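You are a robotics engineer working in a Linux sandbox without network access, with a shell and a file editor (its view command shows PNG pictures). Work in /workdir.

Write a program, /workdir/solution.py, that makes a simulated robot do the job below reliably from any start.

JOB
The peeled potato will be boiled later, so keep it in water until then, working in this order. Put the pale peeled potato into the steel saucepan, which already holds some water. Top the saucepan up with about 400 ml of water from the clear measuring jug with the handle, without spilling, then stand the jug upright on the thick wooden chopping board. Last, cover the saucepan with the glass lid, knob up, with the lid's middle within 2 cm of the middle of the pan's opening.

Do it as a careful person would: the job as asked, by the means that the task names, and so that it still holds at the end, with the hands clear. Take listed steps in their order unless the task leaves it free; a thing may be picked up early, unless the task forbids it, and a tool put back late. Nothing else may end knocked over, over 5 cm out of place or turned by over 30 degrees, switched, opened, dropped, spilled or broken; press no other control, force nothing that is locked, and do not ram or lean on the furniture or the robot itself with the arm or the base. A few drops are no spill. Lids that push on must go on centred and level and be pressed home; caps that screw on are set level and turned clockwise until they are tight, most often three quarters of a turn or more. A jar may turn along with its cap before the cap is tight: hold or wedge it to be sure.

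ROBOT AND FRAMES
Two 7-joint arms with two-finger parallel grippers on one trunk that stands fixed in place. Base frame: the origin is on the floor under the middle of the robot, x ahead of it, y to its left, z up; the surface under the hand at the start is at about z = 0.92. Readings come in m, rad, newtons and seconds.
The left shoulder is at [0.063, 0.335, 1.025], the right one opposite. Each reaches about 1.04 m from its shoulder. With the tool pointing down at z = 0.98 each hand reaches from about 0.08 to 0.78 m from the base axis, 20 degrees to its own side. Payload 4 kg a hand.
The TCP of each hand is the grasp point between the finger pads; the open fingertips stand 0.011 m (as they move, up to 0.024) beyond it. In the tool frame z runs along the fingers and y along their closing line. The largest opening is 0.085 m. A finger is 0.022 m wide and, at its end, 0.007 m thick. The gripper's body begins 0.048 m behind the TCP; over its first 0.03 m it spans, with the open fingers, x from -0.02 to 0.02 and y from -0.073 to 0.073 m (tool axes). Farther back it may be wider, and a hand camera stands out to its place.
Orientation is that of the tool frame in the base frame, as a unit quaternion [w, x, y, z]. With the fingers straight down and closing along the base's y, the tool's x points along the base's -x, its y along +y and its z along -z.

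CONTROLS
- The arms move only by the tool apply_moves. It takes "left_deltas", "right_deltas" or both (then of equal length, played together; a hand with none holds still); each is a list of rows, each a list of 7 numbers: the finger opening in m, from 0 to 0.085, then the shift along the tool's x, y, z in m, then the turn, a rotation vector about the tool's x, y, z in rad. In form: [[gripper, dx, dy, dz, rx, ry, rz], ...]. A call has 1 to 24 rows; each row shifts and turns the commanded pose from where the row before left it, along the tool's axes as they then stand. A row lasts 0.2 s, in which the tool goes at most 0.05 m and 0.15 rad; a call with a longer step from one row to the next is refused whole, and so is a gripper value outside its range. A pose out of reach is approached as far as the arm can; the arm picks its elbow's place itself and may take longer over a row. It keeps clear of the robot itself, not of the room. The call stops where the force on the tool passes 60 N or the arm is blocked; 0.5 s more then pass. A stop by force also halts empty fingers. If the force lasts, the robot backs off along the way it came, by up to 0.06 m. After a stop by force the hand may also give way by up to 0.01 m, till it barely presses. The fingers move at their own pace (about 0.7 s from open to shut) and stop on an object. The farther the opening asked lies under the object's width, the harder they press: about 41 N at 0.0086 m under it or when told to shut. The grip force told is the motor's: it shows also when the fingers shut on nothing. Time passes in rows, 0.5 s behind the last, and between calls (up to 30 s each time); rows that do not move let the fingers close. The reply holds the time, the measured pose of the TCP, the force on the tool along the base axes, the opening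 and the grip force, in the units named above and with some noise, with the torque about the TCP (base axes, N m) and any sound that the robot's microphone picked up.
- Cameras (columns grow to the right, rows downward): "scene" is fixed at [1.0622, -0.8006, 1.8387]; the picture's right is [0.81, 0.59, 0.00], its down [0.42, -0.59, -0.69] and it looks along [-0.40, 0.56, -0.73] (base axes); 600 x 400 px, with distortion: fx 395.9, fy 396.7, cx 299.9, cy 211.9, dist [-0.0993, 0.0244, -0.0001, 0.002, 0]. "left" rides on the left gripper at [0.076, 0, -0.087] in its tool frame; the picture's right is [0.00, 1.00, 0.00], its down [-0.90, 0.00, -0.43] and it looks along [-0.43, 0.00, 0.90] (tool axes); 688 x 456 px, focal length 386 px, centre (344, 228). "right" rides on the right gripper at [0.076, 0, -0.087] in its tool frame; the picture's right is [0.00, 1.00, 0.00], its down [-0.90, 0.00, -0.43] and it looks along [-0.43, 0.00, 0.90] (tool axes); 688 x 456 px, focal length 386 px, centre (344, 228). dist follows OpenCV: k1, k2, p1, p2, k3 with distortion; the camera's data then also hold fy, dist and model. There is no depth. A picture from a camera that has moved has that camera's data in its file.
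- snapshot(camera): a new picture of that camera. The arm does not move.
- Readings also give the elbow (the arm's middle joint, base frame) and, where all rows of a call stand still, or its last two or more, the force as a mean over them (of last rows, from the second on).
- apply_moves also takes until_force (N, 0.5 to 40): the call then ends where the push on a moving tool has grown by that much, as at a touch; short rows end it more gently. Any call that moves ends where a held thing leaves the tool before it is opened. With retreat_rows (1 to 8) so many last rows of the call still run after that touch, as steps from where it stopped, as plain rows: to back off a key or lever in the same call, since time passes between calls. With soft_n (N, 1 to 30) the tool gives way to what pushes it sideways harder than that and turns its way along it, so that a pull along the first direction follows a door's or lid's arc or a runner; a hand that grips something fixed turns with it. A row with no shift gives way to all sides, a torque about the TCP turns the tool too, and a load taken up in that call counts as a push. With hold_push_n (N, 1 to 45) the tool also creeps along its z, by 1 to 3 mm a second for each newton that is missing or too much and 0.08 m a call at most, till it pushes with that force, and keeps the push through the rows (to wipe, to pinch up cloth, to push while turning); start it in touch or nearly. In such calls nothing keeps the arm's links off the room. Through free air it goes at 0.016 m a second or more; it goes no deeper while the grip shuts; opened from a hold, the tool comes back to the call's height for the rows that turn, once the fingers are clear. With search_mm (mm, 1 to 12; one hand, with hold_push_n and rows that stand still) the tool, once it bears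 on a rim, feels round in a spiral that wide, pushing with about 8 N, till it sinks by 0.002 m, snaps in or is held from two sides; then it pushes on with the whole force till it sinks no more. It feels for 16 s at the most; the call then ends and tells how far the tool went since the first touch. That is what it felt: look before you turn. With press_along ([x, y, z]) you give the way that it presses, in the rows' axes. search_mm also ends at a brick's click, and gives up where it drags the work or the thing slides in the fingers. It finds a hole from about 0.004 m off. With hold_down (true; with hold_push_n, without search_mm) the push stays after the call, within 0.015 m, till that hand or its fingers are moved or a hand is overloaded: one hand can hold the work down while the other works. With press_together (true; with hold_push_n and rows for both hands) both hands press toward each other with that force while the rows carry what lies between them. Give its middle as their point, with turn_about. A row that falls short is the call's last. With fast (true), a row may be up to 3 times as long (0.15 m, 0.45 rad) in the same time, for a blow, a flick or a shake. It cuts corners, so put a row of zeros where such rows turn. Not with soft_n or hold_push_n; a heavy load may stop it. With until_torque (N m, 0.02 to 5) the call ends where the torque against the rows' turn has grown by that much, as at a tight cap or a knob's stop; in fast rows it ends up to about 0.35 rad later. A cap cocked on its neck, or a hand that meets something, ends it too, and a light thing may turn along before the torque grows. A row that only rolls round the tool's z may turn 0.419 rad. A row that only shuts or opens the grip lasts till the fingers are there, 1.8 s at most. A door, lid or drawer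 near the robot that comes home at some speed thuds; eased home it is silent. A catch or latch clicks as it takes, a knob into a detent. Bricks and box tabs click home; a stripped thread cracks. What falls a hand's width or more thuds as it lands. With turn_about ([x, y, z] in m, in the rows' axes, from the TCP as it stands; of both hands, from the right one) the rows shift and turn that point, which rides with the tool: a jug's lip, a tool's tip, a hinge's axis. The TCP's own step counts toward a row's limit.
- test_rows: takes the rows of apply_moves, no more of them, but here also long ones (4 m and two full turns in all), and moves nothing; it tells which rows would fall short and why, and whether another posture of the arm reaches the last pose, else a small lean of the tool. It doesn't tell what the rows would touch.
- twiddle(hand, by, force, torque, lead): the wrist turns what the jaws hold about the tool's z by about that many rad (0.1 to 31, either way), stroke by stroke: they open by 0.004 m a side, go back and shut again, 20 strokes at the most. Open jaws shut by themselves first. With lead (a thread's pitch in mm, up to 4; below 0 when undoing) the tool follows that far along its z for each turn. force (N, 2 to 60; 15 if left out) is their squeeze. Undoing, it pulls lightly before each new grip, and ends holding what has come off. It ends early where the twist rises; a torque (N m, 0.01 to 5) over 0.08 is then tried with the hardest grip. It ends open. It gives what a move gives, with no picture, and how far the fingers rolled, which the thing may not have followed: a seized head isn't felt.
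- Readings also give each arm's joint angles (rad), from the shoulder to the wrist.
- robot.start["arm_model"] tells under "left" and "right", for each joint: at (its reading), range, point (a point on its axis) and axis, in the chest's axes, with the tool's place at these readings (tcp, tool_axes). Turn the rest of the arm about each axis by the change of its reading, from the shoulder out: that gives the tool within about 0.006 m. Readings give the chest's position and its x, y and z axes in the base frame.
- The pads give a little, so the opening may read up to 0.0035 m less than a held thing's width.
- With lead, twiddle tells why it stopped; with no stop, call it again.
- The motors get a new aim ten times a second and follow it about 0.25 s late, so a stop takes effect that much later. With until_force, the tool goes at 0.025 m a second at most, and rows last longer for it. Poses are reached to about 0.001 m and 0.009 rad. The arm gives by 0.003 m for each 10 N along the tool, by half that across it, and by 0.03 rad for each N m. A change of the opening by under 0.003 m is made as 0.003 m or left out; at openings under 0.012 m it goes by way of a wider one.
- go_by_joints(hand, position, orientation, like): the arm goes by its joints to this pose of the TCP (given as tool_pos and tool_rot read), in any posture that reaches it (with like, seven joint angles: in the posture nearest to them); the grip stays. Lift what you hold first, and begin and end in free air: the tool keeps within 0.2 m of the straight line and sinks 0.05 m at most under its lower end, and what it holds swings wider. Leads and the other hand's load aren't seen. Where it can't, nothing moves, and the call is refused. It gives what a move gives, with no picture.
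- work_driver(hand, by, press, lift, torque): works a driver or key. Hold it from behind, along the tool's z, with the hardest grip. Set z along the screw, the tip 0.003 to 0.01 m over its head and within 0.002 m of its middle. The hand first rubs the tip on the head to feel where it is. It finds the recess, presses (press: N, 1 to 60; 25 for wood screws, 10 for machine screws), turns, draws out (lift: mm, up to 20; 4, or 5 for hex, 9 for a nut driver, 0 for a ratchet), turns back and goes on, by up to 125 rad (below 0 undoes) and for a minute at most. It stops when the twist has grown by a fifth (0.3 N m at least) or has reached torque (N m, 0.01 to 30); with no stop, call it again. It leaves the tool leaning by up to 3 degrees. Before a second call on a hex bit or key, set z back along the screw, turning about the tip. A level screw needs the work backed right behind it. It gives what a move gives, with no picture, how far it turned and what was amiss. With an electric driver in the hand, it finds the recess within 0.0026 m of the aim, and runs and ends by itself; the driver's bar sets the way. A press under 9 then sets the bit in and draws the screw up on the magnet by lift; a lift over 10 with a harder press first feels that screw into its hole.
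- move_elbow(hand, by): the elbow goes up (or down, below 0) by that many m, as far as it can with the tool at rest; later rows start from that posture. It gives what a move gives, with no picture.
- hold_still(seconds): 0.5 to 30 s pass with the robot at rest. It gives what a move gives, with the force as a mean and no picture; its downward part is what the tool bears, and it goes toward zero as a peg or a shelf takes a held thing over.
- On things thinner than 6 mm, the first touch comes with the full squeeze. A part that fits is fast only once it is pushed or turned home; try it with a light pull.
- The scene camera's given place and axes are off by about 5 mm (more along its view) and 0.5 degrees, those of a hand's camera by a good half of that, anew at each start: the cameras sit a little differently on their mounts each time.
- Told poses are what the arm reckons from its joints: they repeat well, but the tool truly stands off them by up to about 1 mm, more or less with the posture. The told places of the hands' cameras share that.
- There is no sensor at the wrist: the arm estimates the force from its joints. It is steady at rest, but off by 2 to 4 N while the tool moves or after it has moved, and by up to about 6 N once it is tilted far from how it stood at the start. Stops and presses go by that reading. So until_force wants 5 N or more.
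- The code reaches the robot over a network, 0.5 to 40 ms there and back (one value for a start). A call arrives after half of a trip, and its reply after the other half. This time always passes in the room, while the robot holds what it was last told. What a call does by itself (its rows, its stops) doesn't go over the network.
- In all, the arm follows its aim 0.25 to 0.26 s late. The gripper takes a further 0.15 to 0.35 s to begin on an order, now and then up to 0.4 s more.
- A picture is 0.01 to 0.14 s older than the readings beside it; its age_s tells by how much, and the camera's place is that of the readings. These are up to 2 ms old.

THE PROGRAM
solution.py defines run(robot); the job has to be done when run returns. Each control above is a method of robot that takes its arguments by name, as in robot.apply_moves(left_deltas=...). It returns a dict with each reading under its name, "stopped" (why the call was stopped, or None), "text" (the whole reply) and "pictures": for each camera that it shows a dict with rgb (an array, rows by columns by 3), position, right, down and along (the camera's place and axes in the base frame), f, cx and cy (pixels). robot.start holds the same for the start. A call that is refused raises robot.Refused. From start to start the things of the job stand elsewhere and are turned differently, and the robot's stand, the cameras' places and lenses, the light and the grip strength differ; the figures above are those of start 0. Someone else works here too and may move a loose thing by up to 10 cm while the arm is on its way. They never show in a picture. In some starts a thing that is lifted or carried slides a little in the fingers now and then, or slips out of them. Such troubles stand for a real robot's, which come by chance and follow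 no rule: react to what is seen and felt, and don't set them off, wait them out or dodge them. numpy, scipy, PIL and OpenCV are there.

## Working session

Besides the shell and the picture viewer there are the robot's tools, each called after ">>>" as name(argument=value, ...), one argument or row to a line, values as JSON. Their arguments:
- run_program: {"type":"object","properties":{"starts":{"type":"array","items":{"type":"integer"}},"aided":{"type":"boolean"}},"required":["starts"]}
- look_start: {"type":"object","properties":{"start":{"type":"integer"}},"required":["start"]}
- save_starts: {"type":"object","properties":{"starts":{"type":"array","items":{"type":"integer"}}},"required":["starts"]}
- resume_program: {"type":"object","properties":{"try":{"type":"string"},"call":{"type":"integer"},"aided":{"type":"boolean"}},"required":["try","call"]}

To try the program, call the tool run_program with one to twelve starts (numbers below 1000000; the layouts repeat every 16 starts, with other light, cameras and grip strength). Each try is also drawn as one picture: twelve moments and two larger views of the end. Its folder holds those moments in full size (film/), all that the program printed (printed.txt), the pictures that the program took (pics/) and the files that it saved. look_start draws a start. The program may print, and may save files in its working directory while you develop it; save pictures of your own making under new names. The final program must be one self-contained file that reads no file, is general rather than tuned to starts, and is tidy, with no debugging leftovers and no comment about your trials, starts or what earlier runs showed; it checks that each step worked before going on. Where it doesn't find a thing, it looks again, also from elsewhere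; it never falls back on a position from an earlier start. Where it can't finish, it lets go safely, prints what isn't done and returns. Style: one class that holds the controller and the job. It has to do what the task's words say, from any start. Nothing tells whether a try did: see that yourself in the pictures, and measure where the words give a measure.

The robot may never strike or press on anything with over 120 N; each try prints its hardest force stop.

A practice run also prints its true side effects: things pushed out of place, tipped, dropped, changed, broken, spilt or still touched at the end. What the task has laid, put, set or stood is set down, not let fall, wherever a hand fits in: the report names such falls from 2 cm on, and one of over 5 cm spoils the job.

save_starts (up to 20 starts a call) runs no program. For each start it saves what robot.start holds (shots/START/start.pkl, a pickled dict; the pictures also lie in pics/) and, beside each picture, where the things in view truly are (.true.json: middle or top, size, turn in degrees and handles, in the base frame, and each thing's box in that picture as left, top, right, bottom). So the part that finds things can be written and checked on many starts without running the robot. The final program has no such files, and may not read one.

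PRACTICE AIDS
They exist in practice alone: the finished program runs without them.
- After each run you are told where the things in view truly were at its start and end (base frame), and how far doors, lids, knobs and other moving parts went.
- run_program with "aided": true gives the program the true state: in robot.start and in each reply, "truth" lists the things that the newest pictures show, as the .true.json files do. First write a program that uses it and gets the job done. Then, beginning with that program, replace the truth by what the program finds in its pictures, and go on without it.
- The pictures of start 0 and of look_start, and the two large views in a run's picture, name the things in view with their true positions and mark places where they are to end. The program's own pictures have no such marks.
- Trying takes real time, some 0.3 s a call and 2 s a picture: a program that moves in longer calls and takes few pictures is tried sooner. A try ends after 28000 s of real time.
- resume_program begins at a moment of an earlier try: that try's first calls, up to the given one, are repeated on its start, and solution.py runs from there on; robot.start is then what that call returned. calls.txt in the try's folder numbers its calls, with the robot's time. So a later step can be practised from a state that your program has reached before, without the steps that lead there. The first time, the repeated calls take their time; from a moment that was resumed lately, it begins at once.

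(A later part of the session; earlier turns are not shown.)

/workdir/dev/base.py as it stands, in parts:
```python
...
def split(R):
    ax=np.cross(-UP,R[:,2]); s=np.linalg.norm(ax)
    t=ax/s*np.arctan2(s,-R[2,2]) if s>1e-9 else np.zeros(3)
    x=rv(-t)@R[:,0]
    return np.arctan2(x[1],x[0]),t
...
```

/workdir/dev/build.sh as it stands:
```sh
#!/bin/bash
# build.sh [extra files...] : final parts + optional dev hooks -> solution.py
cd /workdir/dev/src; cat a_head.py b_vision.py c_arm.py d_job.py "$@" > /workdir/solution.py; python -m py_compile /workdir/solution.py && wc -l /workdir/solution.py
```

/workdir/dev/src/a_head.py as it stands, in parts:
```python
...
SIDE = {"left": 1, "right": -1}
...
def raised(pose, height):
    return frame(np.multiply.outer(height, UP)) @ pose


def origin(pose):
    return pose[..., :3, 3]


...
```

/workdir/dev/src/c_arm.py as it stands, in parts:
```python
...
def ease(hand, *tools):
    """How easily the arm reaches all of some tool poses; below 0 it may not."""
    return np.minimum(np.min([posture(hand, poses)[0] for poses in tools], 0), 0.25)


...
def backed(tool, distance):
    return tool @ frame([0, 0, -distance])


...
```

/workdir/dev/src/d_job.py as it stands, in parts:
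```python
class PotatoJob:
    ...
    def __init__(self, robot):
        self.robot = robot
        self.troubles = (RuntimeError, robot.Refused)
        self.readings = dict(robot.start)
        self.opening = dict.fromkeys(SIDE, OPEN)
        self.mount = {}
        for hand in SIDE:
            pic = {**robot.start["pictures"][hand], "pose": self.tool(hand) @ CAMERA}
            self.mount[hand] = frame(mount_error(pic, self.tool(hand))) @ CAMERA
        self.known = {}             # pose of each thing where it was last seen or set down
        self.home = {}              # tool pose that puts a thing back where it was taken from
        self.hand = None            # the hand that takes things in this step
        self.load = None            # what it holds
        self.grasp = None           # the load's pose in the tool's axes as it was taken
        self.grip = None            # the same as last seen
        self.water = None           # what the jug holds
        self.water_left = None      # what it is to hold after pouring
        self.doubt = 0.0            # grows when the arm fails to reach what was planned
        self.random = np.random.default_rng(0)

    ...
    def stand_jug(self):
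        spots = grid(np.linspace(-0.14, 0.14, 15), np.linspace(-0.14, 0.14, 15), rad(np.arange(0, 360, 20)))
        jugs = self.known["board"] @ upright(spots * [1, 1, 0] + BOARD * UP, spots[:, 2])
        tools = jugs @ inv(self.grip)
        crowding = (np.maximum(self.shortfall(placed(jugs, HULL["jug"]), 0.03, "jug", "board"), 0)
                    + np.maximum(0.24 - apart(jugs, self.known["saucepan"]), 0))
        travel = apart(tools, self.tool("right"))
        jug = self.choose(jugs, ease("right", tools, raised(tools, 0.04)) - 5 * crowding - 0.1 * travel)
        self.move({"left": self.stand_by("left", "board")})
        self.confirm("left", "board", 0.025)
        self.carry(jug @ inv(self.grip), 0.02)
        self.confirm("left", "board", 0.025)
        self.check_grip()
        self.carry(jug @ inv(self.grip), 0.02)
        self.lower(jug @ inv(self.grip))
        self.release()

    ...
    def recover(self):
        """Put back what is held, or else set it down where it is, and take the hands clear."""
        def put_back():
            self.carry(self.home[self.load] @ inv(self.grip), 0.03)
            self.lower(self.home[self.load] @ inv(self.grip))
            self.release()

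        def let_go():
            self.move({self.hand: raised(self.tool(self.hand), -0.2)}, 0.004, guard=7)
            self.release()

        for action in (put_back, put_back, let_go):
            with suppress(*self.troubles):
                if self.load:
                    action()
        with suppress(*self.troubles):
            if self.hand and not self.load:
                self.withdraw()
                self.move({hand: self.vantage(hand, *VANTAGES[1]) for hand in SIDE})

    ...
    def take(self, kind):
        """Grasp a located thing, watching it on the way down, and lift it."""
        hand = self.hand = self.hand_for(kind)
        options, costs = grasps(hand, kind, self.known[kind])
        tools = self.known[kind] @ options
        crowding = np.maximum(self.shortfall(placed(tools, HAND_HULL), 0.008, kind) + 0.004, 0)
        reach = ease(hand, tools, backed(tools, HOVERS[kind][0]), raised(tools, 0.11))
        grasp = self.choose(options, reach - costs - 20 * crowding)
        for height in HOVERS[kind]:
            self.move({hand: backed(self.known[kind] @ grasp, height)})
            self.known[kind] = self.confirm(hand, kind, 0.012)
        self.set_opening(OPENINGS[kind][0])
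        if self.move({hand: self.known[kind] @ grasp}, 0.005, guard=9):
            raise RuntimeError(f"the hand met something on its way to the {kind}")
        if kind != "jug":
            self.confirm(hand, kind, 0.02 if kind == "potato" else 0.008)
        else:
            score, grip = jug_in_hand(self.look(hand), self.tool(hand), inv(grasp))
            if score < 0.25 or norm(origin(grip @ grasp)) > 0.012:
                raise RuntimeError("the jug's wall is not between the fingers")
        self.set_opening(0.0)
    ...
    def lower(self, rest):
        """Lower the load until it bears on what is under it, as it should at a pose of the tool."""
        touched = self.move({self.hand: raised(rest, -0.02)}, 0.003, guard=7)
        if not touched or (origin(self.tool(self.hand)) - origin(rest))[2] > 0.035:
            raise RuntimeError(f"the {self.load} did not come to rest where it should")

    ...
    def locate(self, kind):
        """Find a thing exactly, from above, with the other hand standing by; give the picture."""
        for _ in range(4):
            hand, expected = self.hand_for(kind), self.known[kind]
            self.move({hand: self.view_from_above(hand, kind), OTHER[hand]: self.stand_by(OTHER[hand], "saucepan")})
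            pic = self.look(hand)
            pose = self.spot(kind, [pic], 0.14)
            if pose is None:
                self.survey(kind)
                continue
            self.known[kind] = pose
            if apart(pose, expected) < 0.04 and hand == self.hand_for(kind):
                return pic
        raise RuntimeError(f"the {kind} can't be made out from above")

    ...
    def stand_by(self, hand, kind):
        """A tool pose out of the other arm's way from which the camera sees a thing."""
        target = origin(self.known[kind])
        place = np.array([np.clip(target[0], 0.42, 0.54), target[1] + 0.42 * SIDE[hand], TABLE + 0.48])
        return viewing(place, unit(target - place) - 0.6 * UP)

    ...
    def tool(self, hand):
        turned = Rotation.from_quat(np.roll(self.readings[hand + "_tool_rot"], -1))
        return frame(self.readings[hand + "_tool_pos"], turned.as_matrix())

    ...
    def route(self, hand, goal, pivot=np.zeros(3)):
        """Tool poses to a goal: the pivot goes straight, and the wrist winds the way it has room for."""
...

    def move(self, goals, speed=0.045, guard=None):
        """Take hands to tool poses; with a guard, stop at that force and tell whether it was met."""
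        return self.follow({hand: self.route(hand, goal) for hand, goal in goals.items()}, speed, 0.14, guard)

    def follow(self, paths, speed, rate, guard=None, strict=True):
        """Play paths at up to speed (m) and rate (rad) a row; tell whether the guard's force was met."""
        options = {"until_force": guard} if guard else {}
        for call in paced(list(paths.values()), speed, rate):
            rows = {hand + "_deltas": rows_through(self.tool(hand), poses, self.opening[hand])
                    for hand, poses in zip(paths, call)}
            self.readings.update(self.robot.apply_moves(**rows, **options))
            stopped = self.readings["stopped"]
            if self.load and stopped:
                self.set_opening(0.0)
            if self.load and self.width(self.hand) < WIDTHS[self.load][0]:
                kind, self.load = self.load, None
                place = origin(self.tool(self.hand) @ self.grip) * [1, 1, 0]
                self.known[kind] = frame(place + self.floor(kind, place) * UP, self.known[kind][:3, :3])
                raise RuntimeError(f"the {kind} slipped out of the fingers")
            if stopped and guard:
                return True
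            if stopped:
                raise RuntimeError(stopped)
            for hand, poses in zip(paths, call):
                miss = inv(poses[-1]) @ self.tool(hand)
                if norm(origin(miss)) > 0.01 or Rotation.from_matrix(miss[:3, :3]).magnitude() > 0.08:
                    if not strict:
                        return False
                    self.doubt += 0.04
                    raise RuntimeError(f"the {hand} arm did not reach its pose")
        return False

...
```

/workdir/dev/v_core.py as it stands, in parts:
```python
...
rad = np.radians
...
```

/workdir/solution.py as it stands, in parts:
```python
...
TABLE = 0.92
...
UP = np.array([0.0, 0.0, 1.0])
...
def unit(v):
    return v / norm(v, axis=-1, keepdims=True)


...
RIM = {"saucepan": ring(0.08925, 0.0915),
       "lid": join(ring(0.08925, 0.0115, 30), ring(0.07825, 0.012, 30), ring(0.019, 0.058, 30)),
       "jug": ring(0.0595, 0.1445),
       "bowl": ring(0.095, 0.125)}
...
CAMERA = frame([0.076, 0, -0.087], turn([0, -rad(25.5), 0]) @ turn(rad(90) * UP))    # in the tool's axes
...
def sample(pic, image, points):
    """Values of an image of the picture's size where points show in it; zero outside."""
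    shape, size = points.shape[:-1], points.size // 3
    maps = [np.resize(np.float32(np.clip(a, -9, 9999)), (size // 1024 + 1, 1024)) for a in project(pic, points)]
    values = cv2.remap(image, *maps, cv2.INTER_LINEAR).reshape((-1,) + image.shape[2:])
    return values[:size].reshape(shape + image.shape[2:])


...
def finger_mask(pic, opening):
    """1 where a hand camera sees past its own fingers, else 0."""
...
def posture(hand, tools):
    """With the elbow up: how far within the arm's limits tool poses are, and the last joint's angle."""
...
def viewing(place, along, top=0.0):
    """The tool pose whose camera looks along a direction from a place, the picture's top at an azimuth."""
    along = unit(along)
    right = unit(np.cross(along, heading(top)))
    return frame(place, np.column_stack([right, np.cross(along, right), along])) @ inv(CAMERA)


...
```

```bash
cd /workdir; cat > /tmp/v/t5.py <<'E'
exec(open('/workdir/solution.py').read().split('# ---- development')[0])
np.set_printoptions(suppress=True,linewidth=220,precision=2)
pic={'cx':344,'cy':228,'f':386.,'rgb':np.zeros((456,688,3))}; mask=finger_mask(pic,0.085)
pans=[(x,y) for x in(0.3,0.42,0.55) for y in(-0.1,0.0,0.1,0.18)]
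print(pans)
for z in (0.48,0.42):
  for dx,lo in((0,0.42),(-0.05,0.38),(0,0.46)):
    for k in(0,0.5,1.0):
      for top in(0,30,60):
        e=[];v=[]
        for x,y in pans:
            t=np.array([x,y,1.0]); place=np.array([np.clip(x+dx,lo,0.54),y+0.40,TABLE+z])
            T=viewing(place,unit(t-place)-k*UP*[1,1,1],rad(top)); e.append(posture('left',T)[0])
            pic['pose']=T@CAMERA; v.append(sample(pic,mask,RIM['saucepan'][0]+[x,y,.92]).mean())
        if min(v)>0.75: print(z,dx,lo,k,top,np.array(e),'vis %.2f'%min(v))
E
python /tmp/v/t5.py
```

```text
[(0.3, -0.1), (0.3, 0.0), (0.3, 0.1), (0.3, 0.18), (0.42, -0.1), (0.42, 0.0), (0.42, 0.1), (0.42, 0.18), (0.55, -0.1), (0.55, 0.0), (0.55, 0.1), (0.55, 0.18)]
0.48 0 0.42 0 0 [ 0.14 -0.07 -0.23 -0.36  0.39  0.15 -0.02 -0.13  0.55  0.34  0.16  0.01] vis 1.00
0.48 0 0.42 0 30 [ 0.12 -0.07 -0.23 -0.36  0.4   0.17  0.01 -0.11  0.48  0.31  0.14 -0.01] vis 1.00
0.48 0 0.42 0 60 [-0.11 -0.24 -0.39 -0.59  0.21  0.07 -0.08 -0.2   0.19  0.08 -0.08 -0.32] vis 1.00
0.48 0 0.42 0.5 0 [ 0.24  0.06 -0.08 -0.19  0.44  0.23  0.08 -0.02  0.54  0.37  0.21  0.07] vis 0.90
0.48 0 0.42 0.5 30 [ 0.18  0.07 -0.05 -0.15  0.39  0.26  0.13  0.04  0.42  0.32  0.2   0.08] vis 0.88
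0.48 0 0.42 0.5 60 [-0.08 -0.12 -0.18 -0.26  0.14  0.09  0.03 -0.05  0.06  0.04 -0.05 -0.23] vis 0.90
0.48 -0.05 0.38 0 0 [ 0.15 -0.07 -0.22 -0.32  0.39  0.12 -0.03 -0.12  0.62  0.39  0.2   0.07] vis 1.00
0.48 -0.05 0.38 0 30 [ 0.17 -0.05 -0.2  -0.31  0.45  0.17  0.01 -0.09  0.58  0.39  0.21  0.08] vis 1.00
0.48 -0.05 0.38 0 60 [ 0.   -0.15 -0.29 -0.41  0.31  0.13 -0.03 -0.13  0.35  0.22  0.08 -0.06] vis 1.00
0.48 -0.05 0.38 0.5 0 [ 0.25  0.05 -0.08 -0.17  0.45  0.2   0.06 -0.02  0.6   0.42  0.25  0.13] vis 0.92
0.48 -0.05 0.38 0.5 30 [ 0.23  0.09 -0.03 -0.11  0.44  0.27  0.13  0.05  0.5   0.4   0.27  0.16] vis 0.87
0.48 -0.05 0.38 0.5 60 [ 0.   -0.05 -0.11 -0.17  0.2   0.15  0.08  0.01  0.2   0.17  0.1   0.01] vis 0.88
0.48 0 0.46 0 0 [ 0.11 -0.09 -0.26 -0.42  0.36  0.14 -0.03 -0.16  0.55  0.34  0.16  0.01] vis 1.00
0.48 0 0.46 0 30 [ 0.05 -0.12 -0.3  -0.48  0.33  0.14 -0.03 -0.16  0.48  0.31  0.14 -0.01] vis 1.00
0.48 0 0.46 0 60 [-0.28 -0.4  -0.66 -0.69  0.09 -0.03 -0.18 -0.34  0.19  0.08 -0.08 -0.32] vis 1.00
0.48 0 0.46 0.5 0 [ 0.21  0.05 -0.1  -0.24  0.41  0.23  0.07 -0.05  0.54  0.37  0.21  0.07] vis 0.87
0.48 0 0.46 0.5 30 [ 0.12  0.02 -0.1  -0.22  0.33  0.22  0.1  -0.01  0.42  0.32  0.2   0.08] vis 0.87
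0.48 0 0.46 0.5 60 [-0.2  -0.23 -0.3  -0.44  0.04  0.01 -0.06 -0.15  0.06  0.04 -0.05 -0.23] vis 0.90
0.42 0 0.42 0 0 [ 0.24  0.02 -0.13 -0.25  0.49  0.24  0.07 -0.03  0.67  0.45  0.26  0.12] vis 1.00
0.42 0 0.42 0 30 [ 0.25  0.04 -0.11 -0.23  0.53  0.28  0.11  0.    0.65  0.45  0.27  0.13] vis 1.00
0.42 0 0.42 0 60 [ 0.08 -0.07 -0.21 -0.33  0.41  0.23  0.07 -0.04  0.45  0.3   0.15  0.01] vis 1.00
0.42 0 0.42 0.5 0 [ 0.37  0.18  0.05 -0.06  0.58  0.35  0.2   0.11  0.7   0.52  0.35  0.22] vis 0.85
0.42 0 0.42 0.5 30 [0.36 0.22 0.1  0.01 0.58 0.41 0.27 0.18 0.63 0.51 0.38 0.26] vis 0.82
0.42 0 0.42 0.5 60 [ 0.13  0.07  0.   -0.06  0.36  0.29  0.21  0.14  0.34  0.29  0.21  0.11] vis 0.83
0.42 -0.05 0.38 0 0 [ 0.23  0.01 -0.12 -0.22  0.48  0.2   0.06 -0.03  0.74  0.49  0.3   0.17] vis 1.00
0.42 -0.05 0.38 0 30 [ 0.28  0.05 -0.09 -0.19  0.56  0.26  0.1   0.01  0.74  0.51  0.33  0.2 ] vis 1.00
0.42 -0.05 0.38 0 60 [ 0.18  0.   -0.13 -0.24  0.5   0.27  0.1   0.01  0.58  0.42  0.26  0.13] vis 1.00
0.42 -0.05 0.38 0.5 0 [ 0.38  0.16  0.04 -0.04  0.58  0.31  0.18  0.1   0.76  0.56  0.39  0.27] vis 0.85
0.42 -0.05 0.38 0.5 30 [0.4  0.23 0.11 0.03 0.62 0.41 0.26 0.18 0.71 0.57 0.43 0.32] vis 0.83
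0.42 -0.05 0.38 0.5 60 [0.21 0.13 0.06 0.   0.43 0.34 0.25 0.18 0.45 0.4  0.31 0.23] vis 0.83
0.42 0 0.46 0 0 [ 0.21  0.01 -0.16 -0.3   0.46  0.23  0.06 -0.06  0.67  0.45  0.26  0.12] vis 1.00
0.42 0 0.46 0 30 [ 0.19  0.01 -0.16 -0.3   0.47  0.26  0.09 -0.04  0.65  0.45  0.27  0.13] vis 1.00
0.42 0 0.46 0 60 [-0.05 -0.18 -0.32 -0.49  0.31  0.15  0.   -0.12  0.45  0.3   0.15  0.01] vis 1.00
0.42 0 0.46 0.5 0 [ 0.35  0.18  0.03 -0.09  0.55  0.36  0.2   0.09  0.7   0.52  0.35  0.22] vis 0.83
0.42 0 0.46 0.5 30 [ 0.3   0.18  0.06 -0.04  0.52  0.38  0.25  0.15  0.63  0.51  0.38  0.26] vis 0.81
0.42 0 0.46 0.5 60 [ 0.04 -0.01 -0.08 -0.16  0.28  0.22  0.14  0.06  0.34  0.29  0.21  0.11] vis 0.83
```

```bash
cd /workdir/dev/src && python - <<'E'
s=open('c_arm.py').read()
s=s.replace('''    """How easily the arm reaches all of some tool poses; below 0 it may not."""
    return np.minimum(np.min([posture(hand, poses)[0] for poses in tools], 0), 0.25)''','''    """How easily the arm reaches all of some tool poses, up to 0.25; below 0 it may not."""
    room = np.min([posture(hand, poses)[0] for poses in tools], 0)
    return 0.25 * (1 - np.exp(-np.maximum(room, 0) / 0.12)) + 3 * np.minimum(room, 0)''')
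open('c_arm.py','w').write(s)
s=open('d_job.py').read()
s=s.replace('''        place = np.array([np.clip(target[0], 0.42, 0.54), target[1] + 0.42 * SIDE[hand], TABLE + 0.48])
        return viewing(place, unit(target - place) - 0.6 * UP)''','''        place = np.array([np.clip(target[0] - 0.05, 0.38, 0.54), target[1] + 0.46 * SIDE[hand], TABLE + 0.43])
        return viewing(place, unit(target + 0.08 * UP - place) - 0.4 * UP, rad(25) * SIDE[hand])''')
s=s.replace('''        """Take hands to tool poses; with a guard, stop at that force and tell whether it was met."""
        return self.follow({hand: self.route(hand, goal) for hand, goal in goals.items()}, speed, 0.14, guard)
''','''        """Take the working hand to a tool pose; with a guard, stop at that force and tell whether it was met."""
        return self.follow({self.hand: self.route(self.hand, goal)}, speed, 0.14, guard)

    def station(self, goals):
        """Take hands to poses in free air, or as near to them as they get."""
        self.follow({hand: self.route(hand, goal) for hand, goal in goals.items()}, 0.045, 0.14, strict=False)
''').replace('def move(self, goals,','def move(self, goal,')
s=s.replace('''                if norm(origin(miss)) > 0.01 or Rotation.from_matrix(miss[:3, :3]).magnitude() > 0.08:
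                    if not strict:
                        return False
''','''                if strict and (norm(origin(miss)) > 0.01 or Rotation.from_matrix(miss[:3, :3]).magnitude() > 0.08):
''')
s=s.replace('self.move({"left": self.stand_by','self.station({"left": self.stand_by').replace('self.move({hand: self.vantage','self.station({hand: self.vantage').replace('self.move({hand: self.view_from','self.station({hand: self.view_from')
s=s.replace('self.move({self.hand: raised(self.tool(self.hand), -0.2)},','self.move(raised(self.tool(self.hand), -0.2),').replace('self.move({hand: backed(self.known[kind] @ grasp, height)})','self.move(backed(self.known[kind] @ grasp, height))').replace('self.move({hand: self.known[kind] @ grasp},','self.move(self.known[kind] @ grasp,').replace('self.move({self.hand: raised(rest, -0.02)},','self.move(raised(rest, -0.02),')
s=s.replace("self.home = {}              # tool pose that puts a thing back where it was taken from","self.home = {}              # pose from which each thing was taken")
open('d_job.py','w').write(s)
E
grep -n "self.move(" d_job.py; ../build.sh e_dev.py; python /tmp/v/t4.py
```

```text
179:            self.move(raised(self.tool(self.hand), -0.2), 0.004, guard=7)
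202:            self.move(backed(self.known[kind] @ grasp, height))
205:        if self.move(self.known[kind] @ grasp, 0.005, guard=9):
245:        touched = self.move(raised(rest, -0.02), 0.003, guard=7)
1020 /workdir/solution.py
0 0.24 | 0.24 | 0.25 | 0.25 | 0.25 | 0.25 | 0.23 | potato l #5 r0.15 c0.000 j7 -0.85 | jug r #3 r0.22 c0.000 j7 -2.19 | lid l #5 r0.25 c0.000 j7 0.00 | pour [100.  30.] e0.22 lip [16.5   9.02  6.21  3.79  3.3 ] pan 180
1 0.22 | 0.24 | 0.25 | 0.25 | 0.25 | 0.25 | 0.24 | potato l #3 r0.18 c0.000 j7 -0.86 | jug r #0 r0.11 c0.000 j7 -2.78 | lid l #5 r0.25 c0.000 j7 0.00 | pour [90. 45.] e0.21 lip [16.5   9.02  6.21  3.79  3.3 ] pan 180
2 0.22 | 0.24 | 0.25 | 0.25 | 0.25 | 0.25 | 0.24 | potato l #3 r0.18 c0.000 j7 -0.86 | jug r #3 r0.22 c0.000 j7 -1.24 | lid l #5 r0.25 c0.000 j7 -0.00 | pour [90. 45.] e0.23 lip [16.5   9.02  6.21  3.79  3.3 ] pan 180
3 0.08 | 0.23 | 0.25 | 0.25 | 0.25 | 0.25 | 0.25 | potato l #4 r0.21 c0.000 j7 -0.80 | jug r #3 r0.23 c0.000 j7 -1.87 | lid l #5 r0.25 c0.000 j7 -0.00 | pour [120.  30.] e0.22 lip [16.5   9.02  6.21  3.79  3.3 ] pan 84
4 -0.00 | 0.21 | 0.25 | 0.25 | 0.25 | 0.25 | 0.24 | potato l #3 r0.18 c0.000 j7 -0.86 | jug r #3 r0.24 c0.000 j7 -0.52 | lid l #5 r0.25 c0.000 j7 0.00 | pour [120.  30.] e0.22 lip [17.3   9.02  6.21  3.79  3.3 ] pan -86
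5 0.22 | 0.20 | 0.25 | 0.25 | 0.25 | 0.25 | 0.25 | potato l #2 r0.16 c0.000 j7 -0.75 | jug r #3 r0.24 c0.000 j7 2.18 | lid l #5 r0.25 c0.000 j7 -0.00 | pour [90. 45.] e0.23 lip [16.5   9.02  6.21  3.79  3.3 ] pan 180
6 0.25 | 0.23 | 0.25 | 0.25 | 0.25 | 0.25 | 0.24 | potato r #5 r0.17 c0.000 j7 -1.65 | jug r #7 r0.21 c0.000 j7 2.54 | lid l #5 r0.25 c0.000 j7 -0.00 | pour [100.  30.] e0.23 lip [16.5   9.02  6.21  3.79  3.3 ] pan 180
7 0.17 | 0.20 | 0.25 | 0.25 | 0.25 | 0.25 | 0.25 | potato l #2 r0.22 c0.000 j7 -0.81 | jug r #3 r0.23 c0.000 j7 -2.24 | lid l #5 r0.25 c0.000 j7 0.00 | pour [100.  45.] e0.23 lip [16.5   9.02  6.21  3.79  3.3 ] pan 122
8 0.21 | 0.12 | 0.25 | 0.25 | 0.25 | 0.25 | 0.25 | potato l #4 r0.21 c0.000 j7 -0.80 | jug r #3 r0.24 c0.000 j7 0.23 | lid l #5 r0.25 c0.000 j7 0.00 | pour [100.  45.] e0.22 lip [16.5   9.02  6.21  3.79  3.3 ] pan 97
9 0.24 | 0.23 | 0.25 | 0.25 | 0.25 | 0.25 | 0.25 | potato l #4 r0.21 c0.000 j7 -0.80 | jug r #3 r0.22 c0.000 j7 -2.12 | lid l #5 r0.25 c0.000 j7 0.00 | pour [100.  30.] e0.23 lip [16.5   9.02  6.21  3.79  3.3 ] pan 180
10 0.24 | 0.23 | 0.25 | 0.25 | 0.25 | 0.25 | 0.25 | potato l #4 r0.21 c0.000 j7 -0.80 | jug r #0 r0.19 c0.000 j7 -2.58 | lid l #5 r0.25 c0.000 j7 -0.00 | pour [100.  30.] e0.21 lip [16.5   9.02  6.21  3.79  3.3 ] pan 180
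11 0.22 | 0.20 | 0.25 | 0.25 | 0.25 | 0.25 | 0.25 | potato l #2 r0.16 c0.000 j7 -0.75 | jug r #3 r0.24 c0.000 j7 -0.58 | lid l #5 r0.25 c0.000 j7 -0.00 | pour [90. 45.] e0.23 lip [16.5   9.02  6.21  3.79  3.3 ] pan 180
12 0.22 | 0.20 | 0.25 | 0.25 | 0.25 | 0.25 | 0.25 | potato l #2 r0.16 c0.000 j7 -0.75 | jug r #9 r0.21 c0.000 j7 2.53 | lid l #5 r0.25 c0.000 j7 -0.00 | pour [110.  30.] e0.23 lip [16.5   9.02  6.21  3.79  3.3 ] pan 180
13 0.23 | 0.17 | 0.25 | 0.25 | 0.25 | 0.25 | 0.25 | potato l #4 r0.21 c0.000 j7 -0.80 | jug r #3 r0.24 c0.000 j7 -0.45 | lid l #5 r0.25 c0.000 j7 0.00 | pour [90. 45.] e0.23 lip [17.3  11.72  6.21  3.79  3.3 ] pan -96
14 0.24 | 0.24 | 0.25 | 0.25 | 0.25 | 0.25 | 0.23 | potato l #5 r0.15 c0.000 j7 -0.85 | jug r #3 r0.24 c0.000 j7 0.52 | lid l #5 r0.25 c0.000 j7 -0.00 | pour [100.  30.] e0.22 lip [16.5   9.02  6.21  3.79  3.3 ] pan 180
15 0.24 | 0.23 | 0.25 | 0.25 | 0.25 | 0.25 | 0.25 | potato l #4 r0.21 c0.000 j7 -0.80 | jug r #3 r0.22 c0.000 j7 2.44 | lid l #5 r0.25 c0.000 j7 -0.00 | pour [100.  30.] e0.23 lip [16.5   9.02  6.21  3.79  3.3 ] pan 180
[[0.25, 0.25], [0.16, 0.16], [0.25, 0.25], [0.13, 0.13], [0.15, 0.15]]
```

>>> run_program(
  starts=[0,1],
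  aided=true,
)

```text
start 0: the program ran to its end; ended at 341 s after 215 calls; force stops 1, the hardest at 63 N; side effects: none; picture: runs/010_start0/film.png
truly, at the start (base frame, m): peeled potato middle [0.74, 0.019, 0.982], turned -71.0 degrees; saucepan middle [0.437, -0.02, 0.969], turned 180.0 degrees; measuring jug middle [0.429, -0.452, 0.992], turned -21.0 degrees; chopping board middle [0.859, -0.128, 0.94], turned -90.0 degrees; saucepan lid middle [0.405, 0.335, 0.949], turned 148.0 degrees
truly, at the end (base frame, m): saucepan middle [0.436, -0.019, 0.969], turned 180.0 degrees; measuring jug middle [0.721, -0.289, 1.032], turned -85.0 degrees; chopping board middle [0.859, -0.128, 0.94], turned -90.0 degrees; saucepan lid middle [0.52, -0.019, 1.035], turned 110.0 degrees
Trouble (put the potato into the saucepan): the left arm did not reach its pose
water 545 level 0.0760
Trouble (pour the water and stand the jug on the board): stopped in row 5 (right hand): the force on the tool passed its limit at 63 N (the readings are from after the stop); the commanded pose is now the measured one
water 531 level 0.0745
Trouble (pour the water and stand the jug on the board): the board is not seen where it was
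water 146 level 0.0285
water 96 level 0.0220
Done.

start 1: the program ran to its end; ended at 203 s after 118 calls; force stops 0; side effects: none; picture: runs/010_start1/film.png
truly, at the start (base frame, m): peeled potato middle [0.69, 0.069, 0.982], turned -71.0 degrees; saucepan middle [0.387, 0.03, 0.969], turned 180.0 degrees; measuring jug middle [0.413, -0.283, 0.992], turned -39.0 degrees; chopping board middle [0.809, -0.078, 0.94], turned -90.0 degrees; saucepan lid middle [0.343, 0.293, 0.949], turned -46.0 degrees
truly, at the end (base frame, m): saucepan middle [0.387, 0.03, 0.969], turned 180.0 degrees; measuring jug middle [0.654, -0.242, 1.032], turned -124.0 degrees; chopping board middle [0.809, -0.078, 0.94], turned -90.0 degrees; saucepan lid middle [0.469, 0.03, 1.036], turned -77.0 degrees
water 503 level 0.0715
water 100 level 0.0225
Done.
```

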